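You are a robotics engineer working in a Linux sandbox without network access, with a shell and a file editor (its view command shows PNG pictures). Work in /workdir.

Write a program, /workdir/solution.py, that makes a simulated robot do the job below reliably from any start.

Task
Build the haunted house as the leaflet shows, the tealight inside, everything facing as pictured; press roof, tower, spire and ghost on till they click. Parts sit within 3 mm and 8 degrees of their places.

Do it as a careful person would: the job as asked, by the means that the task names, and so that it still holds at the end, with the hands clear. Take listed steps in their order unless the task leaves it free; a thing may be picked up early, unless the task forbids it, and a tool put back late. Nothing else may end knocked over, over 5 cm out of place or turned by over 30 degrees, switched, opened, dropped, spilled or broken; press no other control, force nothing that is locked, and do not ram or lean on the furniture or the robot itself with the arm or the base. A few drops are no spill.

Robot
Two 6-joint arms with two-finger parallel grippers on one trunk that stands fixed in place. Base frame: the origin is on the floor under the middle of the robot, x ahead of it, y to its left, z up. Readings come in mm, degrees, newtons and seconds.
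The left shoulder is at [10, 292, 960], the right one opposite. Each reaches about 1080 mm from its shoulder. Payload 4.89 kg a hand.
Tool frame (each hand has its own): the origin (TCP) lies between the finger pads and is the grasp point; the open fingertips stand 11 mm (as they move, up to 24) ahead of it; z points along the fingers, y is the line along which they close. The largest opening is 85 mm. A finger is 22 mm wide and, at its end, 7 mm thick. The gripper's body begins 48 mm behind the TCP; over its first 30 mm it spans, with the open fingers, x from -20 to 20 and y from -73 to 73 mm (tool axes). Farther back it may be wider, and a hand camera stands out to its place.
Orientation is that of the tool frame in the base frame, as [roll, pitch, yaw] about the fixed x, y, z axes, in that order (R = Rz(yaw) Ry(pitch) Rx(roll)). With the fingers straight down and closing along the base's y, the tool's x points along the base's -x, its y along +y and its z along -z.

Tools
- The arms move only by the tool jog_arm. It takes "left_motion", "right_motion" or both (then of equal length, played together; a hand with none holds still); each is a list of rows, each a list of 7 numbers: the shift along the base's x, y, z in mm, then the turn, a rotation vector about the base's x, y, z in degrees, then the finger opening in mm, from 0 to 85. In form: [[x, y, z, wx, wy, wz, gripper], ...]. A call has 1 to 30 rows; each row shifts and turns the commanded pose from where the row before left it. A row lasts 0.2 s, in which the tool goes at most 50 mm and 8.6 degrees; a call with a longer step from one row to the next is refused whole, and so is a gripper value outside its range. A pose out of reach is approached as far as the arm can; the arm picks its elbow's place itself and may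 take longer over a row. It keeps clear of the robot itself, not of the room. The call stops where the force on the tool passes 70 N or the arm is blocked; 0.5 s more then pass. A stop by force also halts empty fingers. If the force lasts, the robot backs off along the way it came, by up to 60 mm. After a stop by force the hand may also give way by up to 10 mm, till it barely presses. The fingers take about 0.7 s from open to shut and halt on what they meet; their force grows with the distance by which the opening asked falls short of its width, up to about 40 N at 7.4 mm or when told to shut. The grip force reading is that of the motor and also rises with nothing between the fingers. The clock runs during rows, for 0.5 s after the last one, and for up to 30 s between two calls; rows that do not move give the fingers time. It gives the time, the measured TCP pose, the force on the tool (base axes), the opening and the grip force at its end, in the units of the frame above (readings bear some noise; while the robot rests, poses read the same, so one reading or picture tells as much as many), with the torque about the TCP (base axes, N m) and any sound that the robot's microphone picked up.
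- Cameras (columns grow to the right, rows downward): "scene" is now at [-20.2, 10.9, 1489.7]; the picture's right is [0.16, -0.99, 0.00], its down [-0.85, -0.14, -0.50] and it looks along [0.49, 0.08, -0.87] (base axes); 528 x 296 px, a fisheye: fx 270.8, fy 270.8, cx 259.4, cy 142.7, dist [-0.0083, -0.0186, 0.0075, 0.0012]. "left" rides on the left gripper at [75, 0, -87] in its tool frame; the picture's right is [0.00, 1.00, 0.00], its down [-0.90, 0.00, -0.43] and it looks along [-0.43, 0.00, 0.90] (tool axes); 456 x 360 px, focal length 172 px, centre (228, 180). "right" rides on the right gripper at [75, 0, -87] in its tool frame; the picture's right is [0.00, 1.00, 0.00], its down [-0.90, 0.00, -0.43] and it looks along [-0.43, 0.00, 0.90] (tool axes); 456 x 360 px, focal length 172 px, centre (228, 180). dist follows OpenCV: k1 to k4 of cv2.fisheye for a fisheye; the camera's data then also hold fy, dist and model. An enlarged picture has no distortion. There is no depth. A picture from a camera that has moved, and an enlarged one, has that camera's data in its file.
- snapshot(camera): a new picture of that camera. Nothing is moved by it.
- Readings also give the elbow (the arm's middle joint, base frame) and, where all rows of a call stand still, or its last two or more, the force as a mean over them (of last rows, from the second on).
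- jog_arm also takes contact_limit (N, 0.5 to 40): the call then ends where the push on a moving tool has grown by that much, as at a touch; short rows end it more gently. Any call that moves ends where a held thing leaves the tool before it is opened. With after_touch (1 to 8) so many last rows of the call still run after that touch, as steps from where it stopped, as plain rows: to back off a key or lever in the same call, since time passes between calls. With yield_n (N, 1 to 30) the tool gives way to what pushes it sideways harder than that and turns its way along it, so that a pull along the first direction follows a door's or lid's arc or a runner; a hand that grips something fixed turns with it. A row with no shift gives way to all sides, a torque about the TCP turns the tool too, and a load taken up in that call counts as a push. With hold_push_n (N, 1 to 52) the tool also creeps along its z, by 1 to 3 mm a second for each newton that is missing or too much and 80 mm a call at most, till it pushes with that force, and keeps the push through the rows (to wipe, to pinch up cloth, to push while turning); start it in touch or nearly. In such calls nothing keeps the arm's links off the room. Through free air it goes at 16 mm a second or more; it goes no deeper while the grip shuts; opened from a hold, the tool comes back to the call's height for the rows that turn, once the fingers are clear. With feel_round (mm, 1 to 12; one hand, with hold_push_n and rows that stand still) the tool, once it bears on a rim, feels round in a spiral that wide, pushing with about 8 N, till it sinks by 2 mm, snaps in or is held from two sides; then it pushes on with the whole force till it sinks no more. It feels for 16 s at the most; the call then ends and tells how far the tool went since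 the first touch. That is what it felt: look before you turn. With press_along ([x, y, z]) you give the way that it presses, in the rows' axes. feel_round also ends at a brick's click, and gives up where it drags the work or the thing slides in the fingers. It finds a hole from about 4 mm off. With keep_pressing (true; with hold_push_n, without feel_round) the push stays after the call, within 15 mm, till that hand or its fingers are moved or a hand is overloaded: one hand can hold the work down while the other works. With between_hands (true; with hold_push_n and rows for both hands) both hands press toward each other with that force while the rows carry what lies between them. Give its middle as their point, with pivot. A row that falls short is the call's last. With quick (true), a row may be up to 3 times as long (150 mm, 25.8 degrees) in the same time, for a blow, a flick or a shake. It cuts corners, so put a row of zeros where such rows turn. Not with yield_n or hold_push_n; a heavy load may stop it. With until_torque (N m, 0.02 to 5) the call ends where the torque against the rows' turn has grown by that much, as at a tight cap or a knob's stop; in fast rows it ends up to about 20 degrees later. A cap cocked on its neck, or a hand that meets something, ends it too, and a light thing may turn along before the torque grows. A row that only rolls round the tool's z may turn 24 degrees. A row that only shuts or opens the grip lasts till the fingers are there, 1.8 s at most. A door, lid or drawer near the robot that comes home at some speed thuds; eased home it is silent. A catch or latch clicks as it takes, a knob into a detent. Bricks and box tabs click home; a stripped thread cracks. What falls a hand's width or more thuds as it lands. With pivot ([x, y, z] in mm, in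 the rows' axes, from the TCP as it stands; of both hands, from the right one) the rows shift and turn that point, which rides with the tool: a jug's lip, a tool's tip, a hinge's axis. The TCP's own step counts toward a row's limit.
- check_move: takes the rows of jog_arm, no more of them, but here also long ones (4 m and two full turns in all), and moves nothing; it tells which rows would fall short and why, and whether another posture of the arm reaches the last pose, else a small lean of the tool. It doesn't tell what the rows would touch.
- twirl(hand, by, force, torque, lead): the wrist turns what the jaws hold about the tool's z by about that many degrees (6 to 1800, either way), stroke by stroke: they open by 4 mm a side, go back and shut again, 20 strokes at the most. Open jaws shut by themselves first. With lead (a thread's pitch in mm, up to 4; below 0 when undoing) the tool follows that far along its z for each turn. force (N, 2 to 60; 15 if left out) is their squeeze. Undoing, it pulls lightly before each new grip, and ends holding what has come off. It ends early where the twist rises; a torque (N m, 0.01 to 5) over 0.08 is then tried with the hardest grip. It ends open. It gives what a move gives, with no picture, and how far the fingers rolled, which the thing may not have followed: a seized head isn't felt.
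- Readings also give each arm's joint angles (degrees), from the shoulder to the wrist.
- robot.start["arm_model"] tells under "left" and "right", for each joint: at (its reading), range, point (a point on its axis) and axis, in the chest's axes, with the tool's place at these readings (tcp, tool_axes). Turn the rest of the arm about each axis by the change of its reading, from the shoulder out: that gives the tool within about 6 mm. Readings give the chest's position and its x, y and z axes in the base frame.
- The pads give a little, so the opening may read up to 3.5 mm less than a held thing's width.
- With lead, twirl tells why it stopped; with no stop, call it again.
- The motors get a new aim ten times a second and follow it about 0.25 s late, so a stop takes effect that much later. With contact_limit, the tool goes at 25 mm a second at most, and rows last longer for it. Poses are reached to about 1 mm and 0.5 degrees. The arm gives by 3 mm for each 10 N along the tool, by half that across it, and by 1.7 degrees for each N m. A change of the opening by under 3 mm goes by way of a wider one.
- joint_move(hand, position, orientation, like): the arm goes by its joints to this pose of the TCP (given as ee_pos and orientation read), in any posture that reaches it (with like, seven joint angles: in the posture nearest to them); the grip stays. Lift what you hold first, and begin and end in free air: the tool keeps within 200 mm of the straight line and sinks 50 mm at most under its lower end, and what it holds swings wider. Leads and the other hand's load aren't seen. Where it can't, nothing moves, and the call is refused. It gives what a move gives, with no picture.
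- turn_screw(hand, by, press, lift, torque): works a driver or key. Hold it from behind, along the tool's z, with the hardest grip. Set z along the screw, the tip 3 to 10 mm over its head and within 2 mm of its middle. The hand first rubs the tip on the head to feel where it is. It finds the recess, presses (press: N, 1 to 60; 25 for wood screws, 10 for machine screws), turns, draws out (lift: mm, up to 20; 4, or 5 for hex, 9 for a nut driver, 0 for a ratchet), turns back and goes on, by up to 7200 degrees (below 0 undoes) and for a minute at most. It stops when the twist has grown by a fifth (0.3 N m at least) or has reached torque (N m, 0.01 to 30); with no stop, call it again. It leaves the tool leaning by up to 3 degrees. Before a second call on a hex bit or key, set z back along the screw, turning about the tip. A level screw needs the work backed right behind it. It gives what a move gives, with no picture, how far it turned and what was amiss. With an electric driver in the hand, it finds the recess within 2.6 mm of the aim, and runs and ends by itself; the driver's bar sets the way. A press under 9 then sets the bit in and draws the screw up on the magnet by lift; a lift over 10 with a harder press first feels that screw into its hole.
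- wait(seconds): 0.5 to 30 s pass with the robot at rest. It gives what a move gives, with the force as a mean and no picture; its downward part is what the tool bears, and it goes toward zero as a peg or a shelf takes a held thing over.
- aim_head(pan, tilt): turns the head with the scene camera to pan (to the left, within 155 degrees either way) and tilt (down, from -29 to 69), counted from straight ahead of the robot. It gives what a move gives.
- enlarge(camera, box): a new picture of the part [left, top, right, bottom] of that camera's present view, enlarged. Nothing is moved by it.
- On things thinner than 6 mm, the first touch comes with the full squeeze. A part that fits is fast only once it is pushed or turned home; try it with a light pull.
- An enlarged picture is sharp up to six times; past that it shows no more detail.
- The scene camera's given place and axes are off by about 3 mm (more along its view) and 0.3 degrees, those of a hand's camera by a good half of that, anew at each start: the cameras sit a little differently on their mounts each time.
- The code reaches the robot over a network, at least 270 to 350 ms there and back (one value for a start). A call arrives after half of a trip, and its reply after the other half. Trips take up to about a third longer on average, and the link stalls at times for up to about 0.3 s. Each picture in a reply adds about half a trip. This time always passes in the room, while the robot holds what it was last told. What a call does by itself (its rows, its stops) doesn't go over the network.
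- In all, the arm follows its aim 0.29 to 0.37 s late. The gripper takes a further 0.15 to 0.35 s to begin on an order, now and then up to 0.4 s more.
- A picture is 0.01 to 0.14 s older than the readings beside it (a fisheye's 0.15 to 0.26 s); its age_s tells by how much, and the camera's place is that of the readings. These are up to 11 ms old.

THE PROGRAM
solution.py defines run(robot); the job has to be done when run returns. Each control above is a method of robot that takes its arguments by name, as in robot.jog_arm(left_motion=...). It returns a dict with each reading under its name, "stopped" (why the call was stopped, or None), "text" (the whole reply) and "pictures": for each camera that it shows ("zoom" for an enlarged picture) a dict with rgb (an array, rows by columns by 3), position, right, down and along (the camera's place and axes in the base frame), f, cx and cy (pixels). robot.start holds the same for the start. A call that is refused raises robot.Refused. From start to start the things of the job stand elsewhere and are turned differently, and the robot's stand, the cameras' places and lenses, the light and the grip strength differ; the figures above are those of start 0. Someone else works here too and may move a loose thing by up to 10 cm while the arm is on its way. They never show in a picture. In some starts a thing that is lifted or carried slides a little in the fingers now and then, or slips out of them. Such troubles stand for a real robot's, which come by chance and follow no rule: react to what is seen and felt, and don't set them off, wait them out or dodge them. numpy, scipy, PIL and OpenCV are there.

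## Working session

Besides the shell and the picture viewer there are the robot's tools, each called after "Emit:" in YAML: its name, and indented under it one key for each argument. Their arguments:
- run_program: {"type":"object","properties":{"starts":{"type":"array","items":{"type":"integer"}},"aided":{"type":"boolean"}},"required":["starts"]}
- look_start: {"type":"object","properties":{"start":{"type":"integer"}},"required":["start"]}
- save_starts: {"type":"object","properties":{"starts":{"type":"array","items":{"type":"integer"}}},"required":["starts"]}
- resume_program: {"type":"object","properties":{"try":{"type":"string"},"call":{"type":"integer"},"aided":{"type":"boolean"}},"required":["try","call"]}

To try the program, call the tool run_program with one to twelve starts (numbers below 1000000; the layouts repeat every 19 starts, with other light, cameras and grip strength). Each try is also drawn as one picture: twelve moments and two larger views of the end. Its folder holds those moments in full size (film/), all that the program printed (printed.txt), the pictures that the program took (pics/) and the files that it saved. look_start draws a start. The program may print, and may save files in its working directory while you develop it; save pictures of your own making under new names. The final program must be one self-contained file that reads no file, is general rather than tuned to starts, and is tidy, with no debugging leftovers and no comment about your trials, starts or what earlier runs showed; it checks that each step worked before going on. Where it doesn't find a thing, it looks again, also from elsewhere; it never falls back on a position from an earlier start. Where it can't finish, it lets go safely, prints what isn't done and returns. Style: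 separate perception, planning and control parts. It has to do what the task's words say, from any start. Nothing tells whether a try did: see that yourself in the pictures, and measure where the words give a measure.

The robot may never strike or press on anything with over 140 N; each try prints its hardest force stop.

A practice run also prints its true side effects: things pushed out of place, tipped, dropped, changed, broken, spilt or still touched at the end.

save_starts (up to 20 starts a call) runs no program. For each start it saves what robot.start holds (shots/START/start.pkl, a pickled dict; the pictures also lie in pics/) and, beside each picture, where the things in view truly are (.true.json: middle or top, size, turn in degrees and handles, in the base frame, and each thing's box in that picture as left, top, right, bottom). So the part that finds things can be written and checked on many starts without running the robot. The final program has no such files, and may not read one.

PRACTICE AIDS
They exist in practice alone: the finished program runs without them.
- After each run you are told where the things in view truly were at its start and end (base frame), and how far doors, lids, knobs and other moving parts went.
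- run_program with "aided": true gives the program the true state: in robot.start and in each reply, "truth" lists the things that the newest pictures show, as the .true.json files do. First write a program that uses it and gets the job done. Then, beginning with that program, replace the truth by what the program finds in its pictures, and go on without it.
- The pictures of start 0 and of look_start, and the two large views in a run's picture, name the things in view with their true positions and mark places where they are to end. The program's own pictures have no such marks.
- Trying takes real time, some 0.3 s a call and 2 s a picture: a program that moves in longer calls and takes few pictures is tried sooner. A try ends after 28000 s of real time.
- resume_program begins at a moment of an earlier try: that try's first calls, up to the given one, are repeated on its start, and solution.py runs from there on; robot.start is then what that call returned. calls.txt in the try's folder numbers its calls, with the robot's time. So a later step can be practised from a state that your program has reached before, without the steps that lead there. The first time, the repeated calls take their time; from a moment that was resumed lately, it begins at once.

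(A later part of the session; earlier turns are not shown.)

```bash
cd /workdir && ls && ls dev src && wc -l src/*.py && cat dev/debug.py && cat dev/build.sh && cat dev/ed.py
```

```text
__pycache__
dev
old
pics
runs
shots
solution.py
src
start0
dev:
build.sh
cases.py
col.py
col2.py
debug.py
ed.py
ex0.pkl
ex1.pkl
head.py
held.pkl
lab.py
lg.py
m1.py
m2.py
m3.py
m4.py
m5.py
mech.py
mont.py
probe.py
r1.py
rel.py
sab.py
t1.py
t10.py
t11.py
t12.py
t13.py
t13b.py
t14.py
t15.py
t16.py
t17.py
t18.py
t19.py
t2.py
t20.py
t21.py
t22.py
t23.py
t24.py
t25.py
t26.py
t3.py
t4.py
t5.py
t6.py
t7.py
t8.py
t9.py
util.py
vis.py
x1.py

src:
a_geometry.py
b_fit.py
c_colour.py
d_plan.py
e_control.py
  439 src/a_geometry.py
  156 src/b_fit.py
  435 src/c_colour.py
  284 src/d_plan.py
  546 src/e_control.py
 1860 total


# ---- development only ----
import time as _time, traceback as _tb
_LOG = open("log.txt", "w")
def say(*a):
    print(*[np.round(x, 2).tolist() if isinstance(x, (np.ndarray, float, np.floating)) else x for x in a], file=_LOG, flush=True)
_S = {"n": 0, "t": 0, "truth": []}
def _pose(p):
    return f"[{p[0,3]:.1f} {p[1,3]:.1f} {p[2,3]:.1f} yaw {yaw_of(p):.1f} tilt {tilt_of(p):.1f}]"
def _truth(name, near=None):
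    ts = [t for t in _S["truth"] if name.split()[0] in t["name"] and (name != "tower" or "spire" not in t["name"])]
    if near is not None and ts: ts = [min(ts, key=lambda t: norm(np.array(t["centre"]) - near))]
    return [(t["centre"], t["yaw"], t["tilt"]) for t in ts]
def _draw(view, shape, pose, name):
    im = (255 * (view.rgb / 255.) ** 0.7).astype(np.uint8)
    for u in view.pixels(view.edge_points(shape, pose)[0]):
        cv2.circle(im, tuple(int(round(x)) for x in u * 8), 6, (255, 0, 0), -1, cv2.LINE_AA, 3)
    _S["n"] += 1
    cv2.imwrite(f"ov{_S['n']:03d}_{name.replace(' ', '_')}.jpg", im[..., ::-1])
    return f"ov{_S['n']:03d}"
def _wrap(owner, name, after=None, before=None):
    get = owner.get if isinstance(owner, dict) else lambda n: getattr(owner, n)
    f = get(name)
    def g(*a, **k):
        if before: before(*a, **k)
        t = _time.process_time()
        r = f(*a, **k)
        _S["dt"] = _time.process_time() - t
        if after: after(r, *a, **k)
        return r
    owner.__setitem__(name, g) if isinstance(owner, dict) else setattr(owner, name, g)
_jog = Arm.jog
def _j(self, steps, **o):
    try:
        return _jog(self, steps, **o)
    finally:
        r = self.reading; _S["t"] = r["t"]; _S["truth"] = r.get("truth", [])
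        extra = [l[:150] for l in r["text"].split("\n") if not l.startswith(("left_", "right_", "t:", "chest", "head", "right joints", "left joints")) and "as much as was asked" not in l]
        if extra or o or r["stopped"]:
            say("    jog", r["t"], o, _pose(self.pose @ DOWN), r[self.side + "_wrist_force"], self.width, "TOUCH" if r["stopped"] else "", extra)
Arm.jog = _j
_G = globals()
_wrap(Worker, "picture", lambda r, s, *a, **k: None)
_wrap(_G, "measure_resting", lambda r, v, t, *a: say("  rest", t.name, _pose(r[0]), "share", r[1], "moved", apply(r[0], t.centre) - t.middle, wrap(yaw_of(r[0]) - yaw_of(t.pose)), _draw(v, t.shape, r[0], t.name), _truth(t.name, t.middle)))
_wrap(_G, "measure_held", lambda r, v, t, p: say("  held", t.name, "share", r[1], "slid", untwist(inv(p) @ r[0] @ inv(t.pose) @ p), _draw(v, t.shape, r[0], "held_" + t.name), apply(r[0], t.centre), _truth(t.name, t.middle)))
_wrap(_G, "find_standing", lambda r, e, t, f: say("  standing", t.name, r[0], _pose(r[1].pose), f"{_S['dt']:.1f}s"))
_wrap(_G, "find_lying", lambda r, e, t, f: say("  lying", t.name, r[0], _pose(r[1].pose), r[1].middle, f"{_S['dt']:.1f}s", [_draw(x.view, t.shape, r[1].pose, "lying") for x in e], _truth(t.name, r[1].middle)))
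_wrap(_G, "measure_anywhere", lambda r, v, t, rs: say("  anywhere", rs, _pose(r[0]), "share", r[1], _draw(v[0], t.shape, r[0], "any")))
_wrap(_G, "face_votes", lambda r, e, g: say("  face", r))
def _fit(r, views, shape, pose, spread, *a, **k):
    who = _tb.extract_stack()[-3].name
    if who in ("calibrate", "take_hold", "is_there"):
        say("  fit", who, _pose(r[0]), "share", r[1], "change", untwist(inv(pose) @ r[0]), _draw(views[0], shape, r[0], who))
_wrap(_G, "fit", _fit)
def _plan(kind):
    def f(r, s, t, *a, **k):
        say("  plan", kind, t.name, f"{_S['dt']:.1f}s", r and ("tool", s.reach.split(r.grasp.tool).round(), r.grasp.width, r.grasp.opening, "to", s.reach.split(r.goal @ inv(t.pose) @ r.grasp.tool).round(), "tilt", round(tilt_of(r.goal)), "z", round(r.goal[2, 3])))
    return f
_wrap(Planner, "to_seat", _plan("seat")); _wrap(Planner, "to_mat", _plan("mat"))
_wrap(Planner, "route", lambda r, s, a, b, o, h=None: (r is None or _S["dt"] > 3 or h) and say("  route", f"{_S['dt']:.1f}s", r and [p[:3, 3].round().tolist() for p in r]))
_wrap(Worker, "calibrate", lambda r, s: say("calibrated", untwist(s.correction), "mat", s.scene.bench.middle, s.scene.bench.height, "leaflet", _pose(s.scene.bench.leaflet), "clutter", len(s.scene.bench.clutter)))
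_wrap(Builder, "fit_part", None, lambda s: say("=====", LEAFLET[s.scene.open_steps()[0]][0], _S["t"]))
_wrap(Bench, "find_mat", lambda r, s, v: say("  mat", s.middle, r, len(v), s.cast))
_wrap(Worker, "review", None, lambda s: say("== review", _S["t"], [t.name for t in s.scene.lost]))
_wrap(Worker, "examine", lambda r, s, t, p: say("  examined", t.name, p, t in s.scene.loose and _pose(t.pose)))
_wrap(Builder, "release", None, lambda s: say("  release clicked", s.arm.clicked, s.held and _truth(s.held.name, s.held.middle)))
_glide = Arm.glide
def _gl(self, goal, *a):
    _glide(self, goal, *a)
    if self.aim is not goal: say("    resync", self.reading["t"], self.aim[:3, 3] - goal[:3, 3], untwist(self.aim @ inv(goal))[3:])
Arm.glide = _gl
_align = Arm.align
def _al(self, goal, point, *a):
    _align(self, goal, point, *a)
    say("    aligned", point - apply(self.pose, apply(inv(goal), point)), untwist(goal @ inv(self.pose))[3:])
Arm.align = _al
_si = Setback.__init__
def _sb(self, *a):
    _si(self, *a); say("!!! SETBACK", _S["t"], *a)
Setback.__init__ = _sb
_run = run
def run(robot):
    _run(robot)
    T = {}
    for cam in ("right", "scene"):
        for t in robot.snapshot(camera=cam).get("truth", []): T[(t["name"], tuple(t["centre"]))] = t
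    b = [t for t in T.values() if t["name"] == "house base"]
    if not b: return
    B = frame(*b[0]["centre"][:2], 740, b[0]["yaw"]); bad = []
    for (n, seat), tn, h in zip(LEAFLET, ["battery tealight"] + 3 * ["window wall"] + ["door wall", "house roof", "house tower", "tower spire", "yard ghost"], [17, 35, 35, 35, 35, 28, 22, 30, 21]):
        c = apply(B @ seat, [0, 0, h]); ts = [t for t in T.values() if t["name"] == tn]
        t = min(ts, key=lambda t: norm(c - t["centre"])) if ts else None
        dy = t and wrap(t["yaw"] - yaw_of(B @ seat), KINDS[n].spin) * (KINDS[n].spin > 15)
        if not t or norm(c - t["centre"]) > 2.5 or abs(dy) > 6 or t["tilt"] > 4: bad.append((n, t and (np.round(t["centre"] - c).tolist(), round(dy), t["tilt"])))
    print("CHECK", bad or "ok"); say("CHECK", bad or "ok")
#!/bin/bash
cd /workdir; cat src/a_geometry.py src/b_fit.py src/c_colour.py src/d_plan.py src/e_control.py > solution.py
[ "$1" = final ] || cat dev/debug.py >> solution.py
for f in "${@:2}"; do cat $f >> solution.py; done
python3 -m py_compile solution.py
def sub(path, old, new, count=1):
    s = open(path).read()
    assert s.count(old) >= 1, (path, old)
    assert count != 1 or s.count(old) == 1, (path, old, s.count(old))
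    open(path, 'w').write(s.replace(old, new))
def between(path, first, last, new):
    s = open(path).read()
    a = s.index(first); b = s.index(last, a) if last else len(s)
    open(path, 'w').write(s[:a] + new + s[b:])
A, B, C, D, E = (f'/workdir/src/{n}.py' for n in ('a_geometry', 'b_fit', 'c_colour', 'd_plan', 'e_control'))
G = '/workdir/dev/debug.py'
```

```bash
cd /workdir && cat src/a_geometry.py src/b_fit.py
```

```text
"""Builds the haunted house of the leaflet with the right arm.

Lengths are in mm, angles in degrees, poses are 4 x 4 matrices. The file has four parts:
geometry (what the kit and the hand look like), perception, planning and control.
"""
import itertools
import re
from collections import namedtuple
from functools import lru_cache

import cv2
import numpy as np
from numpy.linalg import inv, norm
from scipy.spatial import ConvexHull
from scipy.spatial.transform import Rotation

# ======================================================================================
# Geometry
# ======================================================================================


def frame(x=0.0, y=0.0, z=0.0, yaw=0.0):
    c, s = np.cos(np.radians(yaw)), np.sin(np.radians(yaw))
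    return np.array([[c, -s, 0, x], [s, c, 0, y], [0, 0, 1, z], [0, 0, 0, 1.0]])


def twist(vector):
    """The pose of a shift and a rotation vector."""
    pose = np.eye(4)
    pose[:3, :3] = Rotation.from_rotvec(vector[3:], degrees=True).as_matrix()
    pose[:3, 3] = vector[:3]
    return pose


def untwist(pose):
    return np.r_[pose[:3, 3], Rotation.from_matrix(pose[:3, :3]).as_rotvec(degrees=True)]


def turn(x=0.0, y=0.0, z=0.0):
    return twist([0, 0, 0, x, y, z])


def raised(pose, by):
    return frame(z=by) @ pose


def apply(pose, points):
    return np.asarray(points, float) @ pose[:3, :3].T + pose[:3, 3]


def unit(v):
    return v / np.maximum(norm(v, axis=-1, keepdims=True), 1e-9)


def wrap(angle, period=360.0):
    return (angle + period / 2) % period - period / 2


def yaw_of(pose):
    return np.degrees(np.arctan2(pose[1, 0], pose[0, 0]))


def tilt_of(pose):
    return np.degrees(np.arccos(np.clip(pose[2, 2], -1, 1)))


def rectangle(half_x, half_y, z, x=0.0, y=0.0):
    return np.array([(x + a * half_x, y + b * half_y, z) for a, b in ((-1, -1), (1, -1), (1, 1), (-1, 1))])


def ring(radius, z, count=16, x=0.0, y=0.0):
    a = np.linspace(0, 2 * np.pi, count, endpoint=False)
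    return np.c_[x + radius * np.cos(a), y + radius * np.sin(a), np.full(count, z)]


def corners(xs, ys, zs):
    return np.array(list(itertools.product(xs, ys, zs)), float)


Solid = namedtuple("Solid", "points planes colour patches")


class Shape:
    """A body made of coloured convex solids, with points along the edges that pictures show."""

    def __init__(self, step=1.5):
        self.step = step
        self.solids = []
        self.points = np.zeros((0, 3))
        self.tangents = np.zeros((0, 3))
        self.surfaces = []

    def solid(self, points, colour=None, patches=()):
        hull = ConvexHull(points)
        planes = np.unique(hull.equations.round(5), axis=0)
        self.solids.append(Solid(hull.points[hull.vertices], planes, colour, list(patches)))
        return self

    def patch(self, outline, pose, colour):
        """A marking on the last solid: its outline lies in the x-z plane of the pose and shows towards its -y."""
        points = apply(pose, np.insert(np.array(outline, float), 1, 0, axis=1))
        self.solids[-1].patches.append((points, -pose[:3, 1], colour))

    def curve(self, points, tangents):
        self.points = np.r_[self.points, points]
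        self.tangents = np.r_[self.tangents, unit(tangents)]

    def line(self, a, b, least=2):
        a, b = np.array(a, float), np.array(b, float)
        length = norm(b - a)
        end = min(0.35, 1.2 / length)
        t = np.linspace(end, 1 - end, max(least, round(length / self.step)))[:, None]
        self.curve(a + t * (b - a), np.tile(b - a, (len(t), 1)))

    def loop(self, points, least=2):
        for a, b in zip(points, np.roll(points, -1, 0)):
            self.line(a, b, least)

    def circle(self, radius, z):
        points = ring(radius, z, round(2 * np.pi * radius / self.step))
        self.curve(points, np.cross([0, 0, 1], points))

    def block(self, foot, top, colour):
        self.solid(np.r_[foot, top], colour)
        self.loop(foot, 14)
        self.loop(top, 14)
        for a, b in zip(foot, top):
            self.line(a, b)

    def surface(self, rings):
        """A smooth surface through closed rings of points; its outline depends on where it is seen from."""
        normals = unit(np.cross(np.roll(rings, -1, 1) - np.roll(rings, 1, 1), np.gradient(rings, axis=0)))
        self.surfaces.append(np.dstack([rings, normals]))

    def lathe(self, profile, colour):
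        """A convex body of revolution about z."""
        self.solid(np.concatenate([ring(r, z) for r, z in profile]), colour)
        radii, heights = np.array(profile, float).T
        way = np.r_[0, np.cumsum(np.hypot(np.diff(radii), np.diff(heights)))]
        count = max(16, round(2 * np.pi * radii.max() / self.step))
        self.surface(np.array([ring(np.interp(at, way, radii), np.interp(at, way, heights), count)
                               for at in np.linspace(0, way[-1], round(way[-1] / self.step) + 2)]))

    def vertices(self):
        return np.concatenate([solid.points for solid in self.solids])

    def skin(self, step):
        """Points all over the surface, about a step apart."""
        points = [self.vertices()]
        for solid in self.solids:
            for a, b, c in solid.points[ConvexHull(solid.points).simplices]:
                count = int(np.ceil(max(norm(b - a), norm(c - a), norm(c - b)) / step))
                i, j = np.triu_indices(count + 1)
                points.append(a + np.outer(i, b - a) / count + np.outer(j - i, c - a) / count)
        points = np.concatenate(points)
        spread = np.unique((points / (0.8 * step)).round(), axis=0, return_index=True)[1]
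        return np.r_[self.vertices(), points[spread]]

    def coloured(self, eye):
        """The corner points and colours of what shows to the eye, the low and the far first."""
        solids = self.solids if len(self.solids) < 5 else sorted(
            self.solids, key=lambda solid: (round(solid.points[:, 2].min()), -norm(solid.points.mean(0) - eye)))
        for solid in solids:
            yield solid.points, solid.colour
            yield from ((points, colour) for points, normal, colour in solid.patches if (eye - points[0]) @ normal > 0)

    def outline(self, eye):
        """Edge points and their directions for an eye given in the shape's frame."""
        points, tangents = [self.points], [self.tangents]
        for surface in self.surfaces:
            facing = np.dstack([surface, ((surface[..., :3] - eye) * surface[..., 3:]).sum(-1)])
            for a, b in ((facing, np.roll(facing, 1, 1)), (facing[1:], facing[:-1])):
                turning = a[..., 6] * b[..., 6] < 0
                a, b = a[turning], b[turning]
                rim = a + (b - a) * a[:, 6:] / (a[:, 6:] - b[:, 6:])
                points.append(rim[:, :3])
                tangents.append(unit(np.cross(rim[:, 3:6], rim[:, :3] - eye)))
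        return np.concatenate(points), np.concatenate(tangents)

    def hides(self, eye, points, margin):
        """Which points lie behind the shape, grown by margin, as seen from the eye."""
        hidden = np.zeros(len(points), bool)
        for _, planes, _, _ in self.solids:
            rate = (points - eye) @ planes[:, :3].T
            rate[np.abs(rate) < 1e-9] = 1e-9
            t = (margin - planes[:, :3] @ eye - planes[:, 3]) / rate
            hidden |= np.where(rate < 0, t, 0).max(1) < np.minimum(np.where(rate > 0, t, 1).min(1), 1)
        return hidden

    def distance(self, points):
        """A lower bound of each point's distance from the shape, negative inside."""
        return np.min([(planes[:, :3] @ points.T + planes[:, 3:]).max(0) for _, planes, _, _ in self.solids], axis=0)


def oval(radius, half_height, z, first=15, last=170, count=10):
    return [(radius * np.sin(a), z - half_height * np.cos(a)) for a in np.radians(np.linspace(first, last, count))]


def arch(half_width, foot, top, x=0.0):
    a = np.linspace(0, np.pi, 7)
    return np.r_[[(x - half_width, foot), (x + half_width, foot)],
                 np.c_[x + half_width * np.cos(a), top - half_width * (1 - np.sin(a))]]


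HOUSE = frame(-24, 10)          # the house's middle on the base; its front is towards -y
GHOST_PEG = frame(52, -30)
PLATE_TOP, POST_TOP, WALL_LINE = 10.0, 80.0, 33.0


def base_shape():
    shape = Shape(2.0)
    rims = [rectangle(78, 62, z) for z in (1.8, 8.6)]
    shape.solid(np.concatenate(rims + [rectangle(76.5, 60.5, z) for z in (0, PLATE_TOP)]), "grey")
    for rim in rims:
        shape.loop(rim)
    for y in (-26.0 - 9.5 * k for k in (1, 2, 3)):
        step = rectangle(10.85, 3.35, PLATE_TOP + 0.1, HOUSE[0, 3], y)
        shape.loop(step)
        shape.patch(step[:, :2], frame(z=PLATE_TOP) @ turn(x=-90), "white")
    section = np.array([(25.25, 25.25), (30.2, 25.25), (30.2, 28.5), (35.8, 28.5), (35.8, 25.25), (40.75, 25.25),
                        (40.75, 40.75), (25.25, 40.75), (25.25, 35.8), (28.5, 35.8), (28.5, 30.2), (25.25, 30.2)])
    for signs in itertools.product((-1, 1), repeat=2):
        post = section * signs + HOUSE[:2, 3]
        shape.solid(corners(post[[0, 6], 0], post[[0, 6], 1], (PLATE_TOP, POST_TOP)), "black")
        shape.loop(np.c_[post, np.full(len(post), POST_TOP)])
        for i in (0, 5, 6, 7):
            shape.line([*post[i], PLATE_TOP], [*post[i], POST_TOP])
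        for i in (5, 6):
            shape.line([*post[i], PLATE_TOP], [*post[i + 1], PLATE_TOP])
    shape.solid(np.r_[rectangle(4, 4, PLATE_TOP, *GHOST_PEG[:2, 3]), rectangle(4, 4, 17, *GHOST_PEG[:2, 3])], "grey")
    return shape


def tealight_shape():
    shape = Shape()
    shape.lathe([(18.9, 0), (18.9, 17.8)], "white")
    shape.circle(18.8, 17.8)
    shape.circle(18.8, 0.2)
    shape.step = 0.8
    shape.lathe(oval(3.95, 7.9, 26.1), "orange")
    return shape


def wall_shape(colour, markings):
    shape = Shape()
    shape.block(rectangle(28, 2.5, 0), rectangle(28, 2.5, 70), colour)
    for side, (outline, ink) in itertools.product((0, 180), markings):
        shape.patch(outline, frame(yaw=side) @ frame(y=-2.5), ink)
    return shape


def roof_shape():
    shape = Shape(2.0)
    shape.solid(np.r_[rectangle(44, 44, 0), rectangle(44, 44, 6)], "black")
    shape.solid(np.r_[rectangle(46, 46, 6), rectangle(46, 46, 8.7), rectangle(22, 22, 35)], "black")
    shape.loop(rectangle(45.9, 45.9, 8.7))
    shape.block(rectangle(21.9, 21.9, 35), rectangle(21.9, 21.9, 49), "black")
    shape.solid(np.r_[rectangle(6, 6, 49), rectangle(6, 6, 56)], "black")
    return shape


def tower_shape():
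    shape = Shape()
    shape.block(rectangle(16.95, 16.95, 0), rectangle(16.95, 16.95, 38), "purple")
    for side in range(0, 360, 90):
        shape.patch(arch(7.5, 9, 31), frame(yaw=side) @ frame(y=-17), "yellow")
    shape.lathe([(5, 38), (5, 44)], "purple")
    return shape


def spire_shape():
    shape = Shape()
    shape.lathe([(23.95, 0), (23.95, 10), (13, 24)], "black")
    shape.lathe([(13, 24), (6.3, 40.7)], "black")
    shape.lathe([(6.3, 40.7), (2.5, 55.2)], "black")
    shape.circle(23.95, 0)
    shape.circle(23.95, 10)
    shape.step = 0.7
    shape.lathe(oval(3.1, 3.1, 61, first=30), "orange")
    return shape


def ghost_shape():
    shape, head = Shape(), oval(10.5, 10.3, 30.5, 90, 176, 17)
    folds = np.sin(7 * np.linspace(0, 2 * np.pi, 84, endpoint=False))
    skirt = [(10.5 + 3.3 * low + 1.2 * low ** 2 * folds, 30.5 * (1 - low)) for low in np.arange(1, 0.02, -1 / 30)]
    hem = [(skirt[0][0] + out, z) for out, z in ((-0.2, 0), (-0.1, 0), (0, 0), (0, 0.1))]
    shape.surface(np.array([ring(radius, z, len(folds)) for radius, z in hem + skirt[1:] + head]))
    shape.solid(np.concatenate([ring(radius, z) for radius, z in [(12.6, 0)] + head[::3]]), "white")
    for side, radius, z in ((-23, 10.8, 31), (23, 10.8, 31), (0, 11.5, 22.5)):
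        shape.patch(ring(1, 0, 8)[:, :2] * (2.0, 2.8), frame(yaw=side) @ frame(y=-radius, z=z), "black")
    return shape


def box_shape(xs, ys, zs, colour=None):
    return Shape().solid(corners(xs, ys, zs), colour)


# depth: how far the fingertips pass the centre; cost: how much worse it is than the best grip.
Pinch = namedtuple("Pinch", "centre axis width depth cost")
MAKESHIFT = 8                   # the cost of a grip that only serves to move a part clear of other things
# spin: the turn that leaves it alike; entry: how far it sinks into its seat; rights: the tilt it drops back from.
Kind = namedtuple("Kind", "shape colour spin pinches entry clicks rights")


def pinches_round(z, width, depth, step, cost=0):
    return [Pinch((0, 0, z), axis, width, depth, cost) for axis in ring(1, 0, 360 // step)[:180 // step]]


def pinches_along(centres, width):
    return [Pinch(centre, (0, 0, 1), width, 4, MAKESHIFT) for centre in centres]


WINDOWS = [(arch(6.5, foot, foot + 23, x), "yellow") for x in (-12, 12) for foot in (4.5, 33.5)]
DOOR = [(arch(12, 0, 38), "black"), (ring(7, 0, 8, y=52)[:, :2], "yellow")]
WALL_PINCHES = ([Pinch((x, 0, z), (0, 1, 0), 5, 10, cost)
                 for x, z, cost in ((0, 60, 0), (-18, 50, 1.25), (18, 50, 1.5), (0, 10, 1.75))]
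                + [Pinch((0, 0, z), (1, 0, 0), 56, 6, cost) for z, cost in ((40, 2), (60, 2.25), (15, 2.5))]
                + [Pinch((0, 0, 35), (0, 0, 1), 70, 6, 2.75)])
ROOF_PINCHES = pinches_round(42.5, 44, 6, 90) + pinches_round(53, 12, 3, 90, MAKESHIFT)
SPIRE_PINCHES = (pinches_round(5.5, 47.5, 4, 15) + pinches_round(42, 12, 5, 30, MAKESHIFT)
                 + pinches_round(52, 8, 4, 30, MAKESHIFT + 2))
TOWER_PINCHES = pinches_round(24, 34, 12, 90) + pinches_along(ring(13, 19, 4), 38)
TEALIGHT_PINCHES = pinches_round(12, 37.5, 6, 15) + pinches_along(ring(13, 9, 8), 18)
GHOST_PINCHES = pinches_round(18, 25, 8, 10) + pinches_round(31, 21, 4, 30, MAKESHIFT) + pinches_along([(0, 0, 20)], 41)
KINDS = {
    "base": Kind(base_shape(), "grey", 360, [], 0, False, 0),
    "roof": Kind(roof_shape(), "black", 90, ROOF_PINCHES, 6, True, 40),
    "window wall": Kind(wall_shape("purple", WINDOWS), "purple", 180, WALL_PINCHES, 70, False, 0),
    "door wall": Kind(wall_shape("orange", DOOR), "orange", 180, WALL_PINCHES, 70, False, 0),
    "spire": Kind(spire_shape(), "black", 15, SPIRE_PINCHES, 7, True, 35),
    "tower": Kind(tower_shape(), "purple", 90, TOWER_PINCHES, 8, True, 25),
    "tealight": Kind(tealight_shape(), "white", 15, TEALIGHT_PINCHES, 3, False, 40),
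    "ghost": Kind(ghost_shape(), "white", 360, GHOST_PINCHES, 7, True, 15),
}
ROUND = ("tealight", "spire", "ghost")
RACK = box_shape((-37, 37), (-15, 151), (-3, 17), "wood")       # about the foot of its first wall
RACK_PITCH = 45
RACK_WALLS = [(name, frame(y=RACK_PITCH * i)) for i, name in enumerate(["door wall"] + 3 * ["window wall"])]


def wall_seat(side):
    return HOUSE @ frame(yaw=side) @ frame(0, -WALL_LINE, PLATE_TOP)


LEAFLET = [("tealight", HOUSE @ frame(z=PLATE_TOP)),            # its steps, with each part's seat on the base
           ("window wall", wall_seat(90)), ("window wall", wall_seat(180)), ("window wall", wall_seat(270)),
           ("door wall", wall_seat(0)), ("roof", HOUSE @ frame(z=74)), ("tower", HOUSE @ frame(z=123)),
           ("spire", HOUSE @ frame(z=161)), ("ghost", GHOST_PEG @ frame(z=PLATE_TOP))]


class Thing:
    def __init__(self, name, pose, shape=None):
        self.name, self.pose, self.kind = name, pose, KINDS.get(name)
        self.shape = shape or self.kind.shape
        points = self.shape.vertices()
        self.centre = (points.min(0) + points.max(0)) / 2
        self.radius = norm(points - self.centre, axis=1).max()

    @property
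    def middle(self):
        return apply(self.pose, self.centre)

    @property
    def vertices(self):
        return apply(self.pose, self.shape.vertices())

    def at(self, pose):
        return Thing(self.name, pose, self.shape)

    def offset(self, goal):
        """How far the part is beside that pose and above it, and how far tilted or turned from it."""
        off, spin = inv(goal) @ self.pose, self.kind.spin
        return norm(off[:2, 3]), off[2, 3], max(tilt_of(off), abs(wrap(yaw_of(off), spin)) * (spin > 15))

    def sits(self, seat):
        beside, above, turned = self.offset(seat)
        return np.hypot(beside, above) < 2.5 and turned < 6

    def has_entered(self, seat):
        """Whether the part is past the rim of that seat."""
        beside, above, _ = self.offset(seat)
        return beside < 4 and tilt_of(self.pose) < 6 and -8 < above < max(1.5, 0.8 * self.kind.entry - 1)


def merged(name, things, pose):
    """One thing made of the solids and markings of several."""
    shape = Shape()
    for thing in things:
        local = inv(pose) @ thing.pose
        for solid in thing.shape.solids:
            patches = [(apply(local, points), local[:3, :3] @ normal, ink) for points, normal, ink in solid.patches]
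            shape.solid(apply(local, solid.points), solid.colour, patches)
    return Thing(name, pose, shape)


def room_around(points, things, radii=0.0, most=40.0):
    """The least distance from balls at the points to the things, if it is under most."""
    radii, squares = np.broadcast_to(radii, len(points)), np.einsum("ij,ij->i", points, points)
    for thing in things:
        middle = thing.middle
        near = squares - points @ (2 * middle) + middle @ middle < (thing.radius + max(most, 0) + radii.max()) ** 2
        if near.any():
            most = min(most, (thing.shape.distance(apply(inv(thing.pose), points[near])) - radii[near]).min())
    return most


DOWN = turn(y=180)              # the tool with its fingers down and its camera towards the robot
CAMERA_MOUNT = np.array([[0, -0.90278, -0.43011, 75], [1, 0, 0, 0], [0, -0.43011, 0.90278, -87], [0, 0, 0, 1]])
OPEN = 85.0


def fingertip(opening):
    """How far the fingertips stand ahead of the TCP; they move on an arc."""
    return np.sqrt(57.15 ** 2 - (opening / 2 - 6.5) ** 2) - 32.7


def finger_shape(opening):
    """Both fingers with their links and the palm, in the tool frame."""
    shape, tip, half = Shape(), fingertip(opening), opening / 2
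    for side in (1, -1):
        flip = [1, side, 1]
        shape.solid(corners((-11, 11), (half, half + 7), (tip, tip - 37)) * flip)
        shape.solid(corners((-8, 8), (half, half + 14), (tip - 6, tip - 37)) * flip)
        shape.solid(np.r_[corners((-19, 19), (half + 1, half + 14), (tip - 37,)),
                          corners((-14, 14), (half + 32,), (tip - 39, tip - 50)),
                          corners((-20, 20), (5, 45 + half / 2), (-70,))] * flip)
    return shape.solid(corners((-20, 20), (-38, 38), (-48, -102)))


@lru_cache(None)
def hand_points(opening):
    """Points all over the hand: fingers, body, plug, and the camera on its stalk."""
    shape = finger_shape(opening)
    shape.solid(np.r_[ring(38, -102), ring(38, -150)])
    shape.solid(corners((-30, -56), (-17, 17), (-83, -120)))
    shape.solid(apply(CAMERA_MOUNT, corners((-14, 14), (-14, 14), (0, -27))))
    shape.solid(np.r_[corners((36,), (-5, 5), (-115, -126)), corners((70,), (-5, 5), (-102, -112))])
    return shape.skin(6.0)


# ======================================================================================
# Perception
# ======================================================================================


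class View:
    """A picture with its camera, and what may stand in the way in it."""

    def __init__(self, picture, correction=np.eye(4), occluders=()):
        self.rgb = np.ascontiguousarray(picture["rgb"][..., :3])
        self.image = cv2.GaussianBlur(self.rgb.astype(np.float32), (0, 0), 0.9)
        self.focal = picture["f"]
        self.centre = np.array([picture["cx"], picture["cy"]]) - 0.5
        self.given = np.eye(4)
        axes = np.array([picture["right"], picture["down"], picture["along"]], float).T
        self.given[:3, :3] = Rotation.from_matrix(axes).as_matrix()
        self.given[:3, 3] = picture["position"]
        self.pose = self.given @ correction
        self.occluders = list(occluders)

    @property
    def eye(self):
        return self.pose[:3, 3]

    def local(self, points):
        return (points - self.eye) @ self.pose[:3, :3]

    def pixels(self, points):
        local = self.local(points)
        return self.centre + self.focal * local[..., :2] / np.maximum(local[..., 2:], 1e-3)

    def shows(self, pixels, border=3):
        size = np.array(self.rgb.shape[1::-1])
        return np.all((pixels > border) & (pixels < size - 1 - border), axis=-1)

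    def scale(self, point):
        """Pixels to a millimetre at that point."""
        return self.focal / max(self.local(point)[2], 30.0)

    def rays(self, pixels):
        return unit(np.insert((np.asarray(pixels) - self.centre) / self.focal, 2, 1, axis=-1) @ self.pose[:3, :3].T)

    def at_height(self, pixels, z):
        rays = self.rays(pixels)
        return self.eye + rays * ((z - self.eye[2]) / np.minimum(rays[..., 2:], -1e-3))

    def unhidden(self, points):
        free = np.ones(len(points), bool)
        for other in self.occluders:
            back = inv(other.pose)
            margin = 0.8 if other.name == "fingers" else -0.3
            free &= ~other.shape.hides(apply(back, self.eye), apply(back, points), margin)
        return free

    def edge_points(self, shape, pose):
        """The shape's visible edge points, and the edges' normals in the picture."""
        eye = apply(inv(pose), self.eye)
        points, tangents = shape.outline(eye)
        keep = ~shape.hides(eye, points, -0.15)
        points, tangents = apply(pose, points[keep]), tangents[keep] @ pose[:3, :3].T
        keep = self.shows(self.pixels(points)) & self.unhidden(points)
        points, tangents = points[keep], tangents[keep]
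        along = unit(self.pixels(points + 0.01 * tangents) - self.pixels(points))
        return points, np.c_[-along[:, 1], along[:, 0]]

    def nearest_edges(self, pixels, normals, reach):
        """For each pixel, how far along its normal the picture has an edge, and how clear it is."""
        steps = np.arange(-int(1.5 * reach) - 3, int(1.5 * reach) + 4)
        along = np.c_[normals[:, 1], -normals[:, 0]]
        strip = 0
        for side in (-2, 0, 2):
            at = (pixels[:, None] + steps[:, None] * normals[:, None] + side * along[:, None]).astype(np.float32)
            strip = strip + cv2.remap(self.image, at[..., 0], at[..., 1], cv2.INTER_LINEAR,
                                      borderMode=cv2.BORDER_REPLICATE) / 3
        slope = norm(strip[:, 2:] - strip[:, :-2], axis=2)
        contrast = (slope / (strip[:, 1:-1].mean(2) + 25))[:, 1:-1]
        peaks = (slope[:, 1:-1] >= slope[:, 2:]) & (slope[:, 1:-1] > slope[:, :-2])
        clarity = peaks * contrast ** 2 / (contrast ** 2 + 0.07 ** 2)
        steps = steps[2:-2]
        rows, best = np.arange(len(pixels)), np.argmax(clarity * np.exp(-0.5 * (steps / reach) ** 2), axis=1)
        a, b, c = (slope[rows, best + k] for k in range(3))
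        fraction = np.clip(0.5 * (a - c) / np.minimum(a - 2 * b + c, -1e-6), -0.5, 0.5)
        return steps[best] + fraction, clarity[rows, best]

    def edge_scores(self, points, normals, blur):
        """How clear an edge across the normals the picture has at points (poses x points x 3)."""
        image = cv2.GaussianBlur(self.image, (0, 0), blur)
        gain = (blur + 0.5) / (image.mean(2, keepdims=True) + 25)
        gx, gy = (cv2.Sobel(image, cv2.CV_32F, *axis, ksize=1) * gain for axis in ((1, 0), (0, 1)))
        tensor = np.dstack([(gx * gx).sum(2), (gx * gy).sum(2), (gy * gy).sum(2)]).astype(np.float32)
        at = self.pixels(points).astype(np.float32)
        xx, xy, yy = np.moveaxis(cv2.remap(tensor, at[..., 0], at[..., 1], cv2.INTER_LINEAR), 2, 0)
        across = xx * normals[:, 0] ** 2 + 2 * xy * normals[:, 0] * normals[:, 1] + yy * normals[:, 1] ** 2
        contrast = np.sqrt(np.maximum(2 * across - xx - yy, 0))
        return (contrast / (contrast + 0.15)).mean(1)


def sweep(view, shape, pose, pivot, ranges, step):
    """The pose that best meets the picture's edges on a grid of twists about the pivot frame."""
    points, normals = view.edge_points(shape, pose)
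    if len(points) < 10:
        return pose
    thin = slice(None, None, max(1, len(points) // 120))
    points, normals = apply(inv(pivot), points[thin]), normals[thin]
    turn_step = np.degrees(step / np.percentile(norm(points, axis=1), 80))
    counts = np.ceil(np.array(ranges) / np.repeat([step, turn_step], 3)).astype(int)
    grid = np.array(list(itertools.product(*(np.linspace(-r, r, 2 * n + 1) for r, n in zip(ranges, counts)))))
    turns = Rotation.from_rotvec(grid[:, 3:], degrees=True).as_matrix()
    moved = apply(pivot, points @ turns.transpose(0, 2, 1) + grid[:, None, :3])
    scores = view.edge_scores(moved, normals, max(1.0, 0.5 * step * view.scale(pivot[:3, 3])))
    nearness = 1 - 0.03 * ((grid / np.maximum(ranges, 1e-6)) ** 2).sum(1)
    return pivot @ twist(grid[np.argmax(scores * nearness)]) @ inv(pivot) @ pose


def edge_equations(view, shape, pose, pivot, reach):
    """Edge misfits in pixels, their weights, and their derivatives by the part's and the camera's twist."""
    points, normals = view.edge_points(shape, pose)
    if len(points) == 0:
        return np.zeros(0), np.zeros(0), np.zeros((0, 12))
    misfit, weight = view.nearest_edges(view.pixels(points), normals, reach)
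    local = view.local(points)
    push = view.focal / local[:, 2:] * np.c_[normals, -(normals * local[:, :2]).sum(1) / local[:, 2]]
    pivot_push = push @ view.pose[:3, :3].T @ pivot[:3, :3]
    return misfit, weight, np.c_[pivot_push, np.radians(np.cross(apply(inv(pivot), points), pivot_push)),
                                 -push, -np.radians(np.cross(local, push))]


def fit(views, shape, pose, spread, pivot=None, camera_spread=(0,) * 6, reaches=(1.6, 1.0, 0.7, 0.5, 0.4)):
    """Fits a pose to the views' edges, and with camera_spread also corrects the views' camera.

    spread tells how far the pose may be off, as a twist about the pivot frame (its own by default).
    Returns the pose and the share of its visible edges that the pictures bear out.
    """
    pivot = pose if pivot is None else pivot
    stiffness = 1 / np.maximum(np.r_[spread, camera_spread], 1e-4) ** 2
    total, share = np.zeros(12), 0.0
    for reach in reaches:
        pixels = max(2.0, reach * np.mean([view.scale(pose[:3, 3]) for view in views]))
        misfit, clarity, slopes = map(np.concatenate, zip(*(edge_equations(view, shape, pose, pivot, pixels)
                                                            for view in views)))
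        if len(misfit) < 10:
            return pose, 0.0
        change = np.zeros(12)
        for width in pixels * np.array([1, 0.7, 0.5, 0.5]):
            weight = 0.1 * clarity / (1 + ((misfit - slopes @ change) / width) ** 2) ** 2
            change = np.linalg.solve((slopes.T * weight) @ slopes + np.diag(stiffness),
                                     (slopes.T * weight) @ misfit - stiffness * total)
        total += change
        move = pivot @ twist(change[:6]) @ inv(pivot)
        pose, pivot = move @ pose, move @ pivot
        for view in views if any(camera_spread) else ():
            view.pose = view.pose @ twist(change[6:])
        share = np.mean((np.abs(misfit - slopes @ change) < 0.7 * pixels) & (clarity > 0.25))
    return pose, share
```

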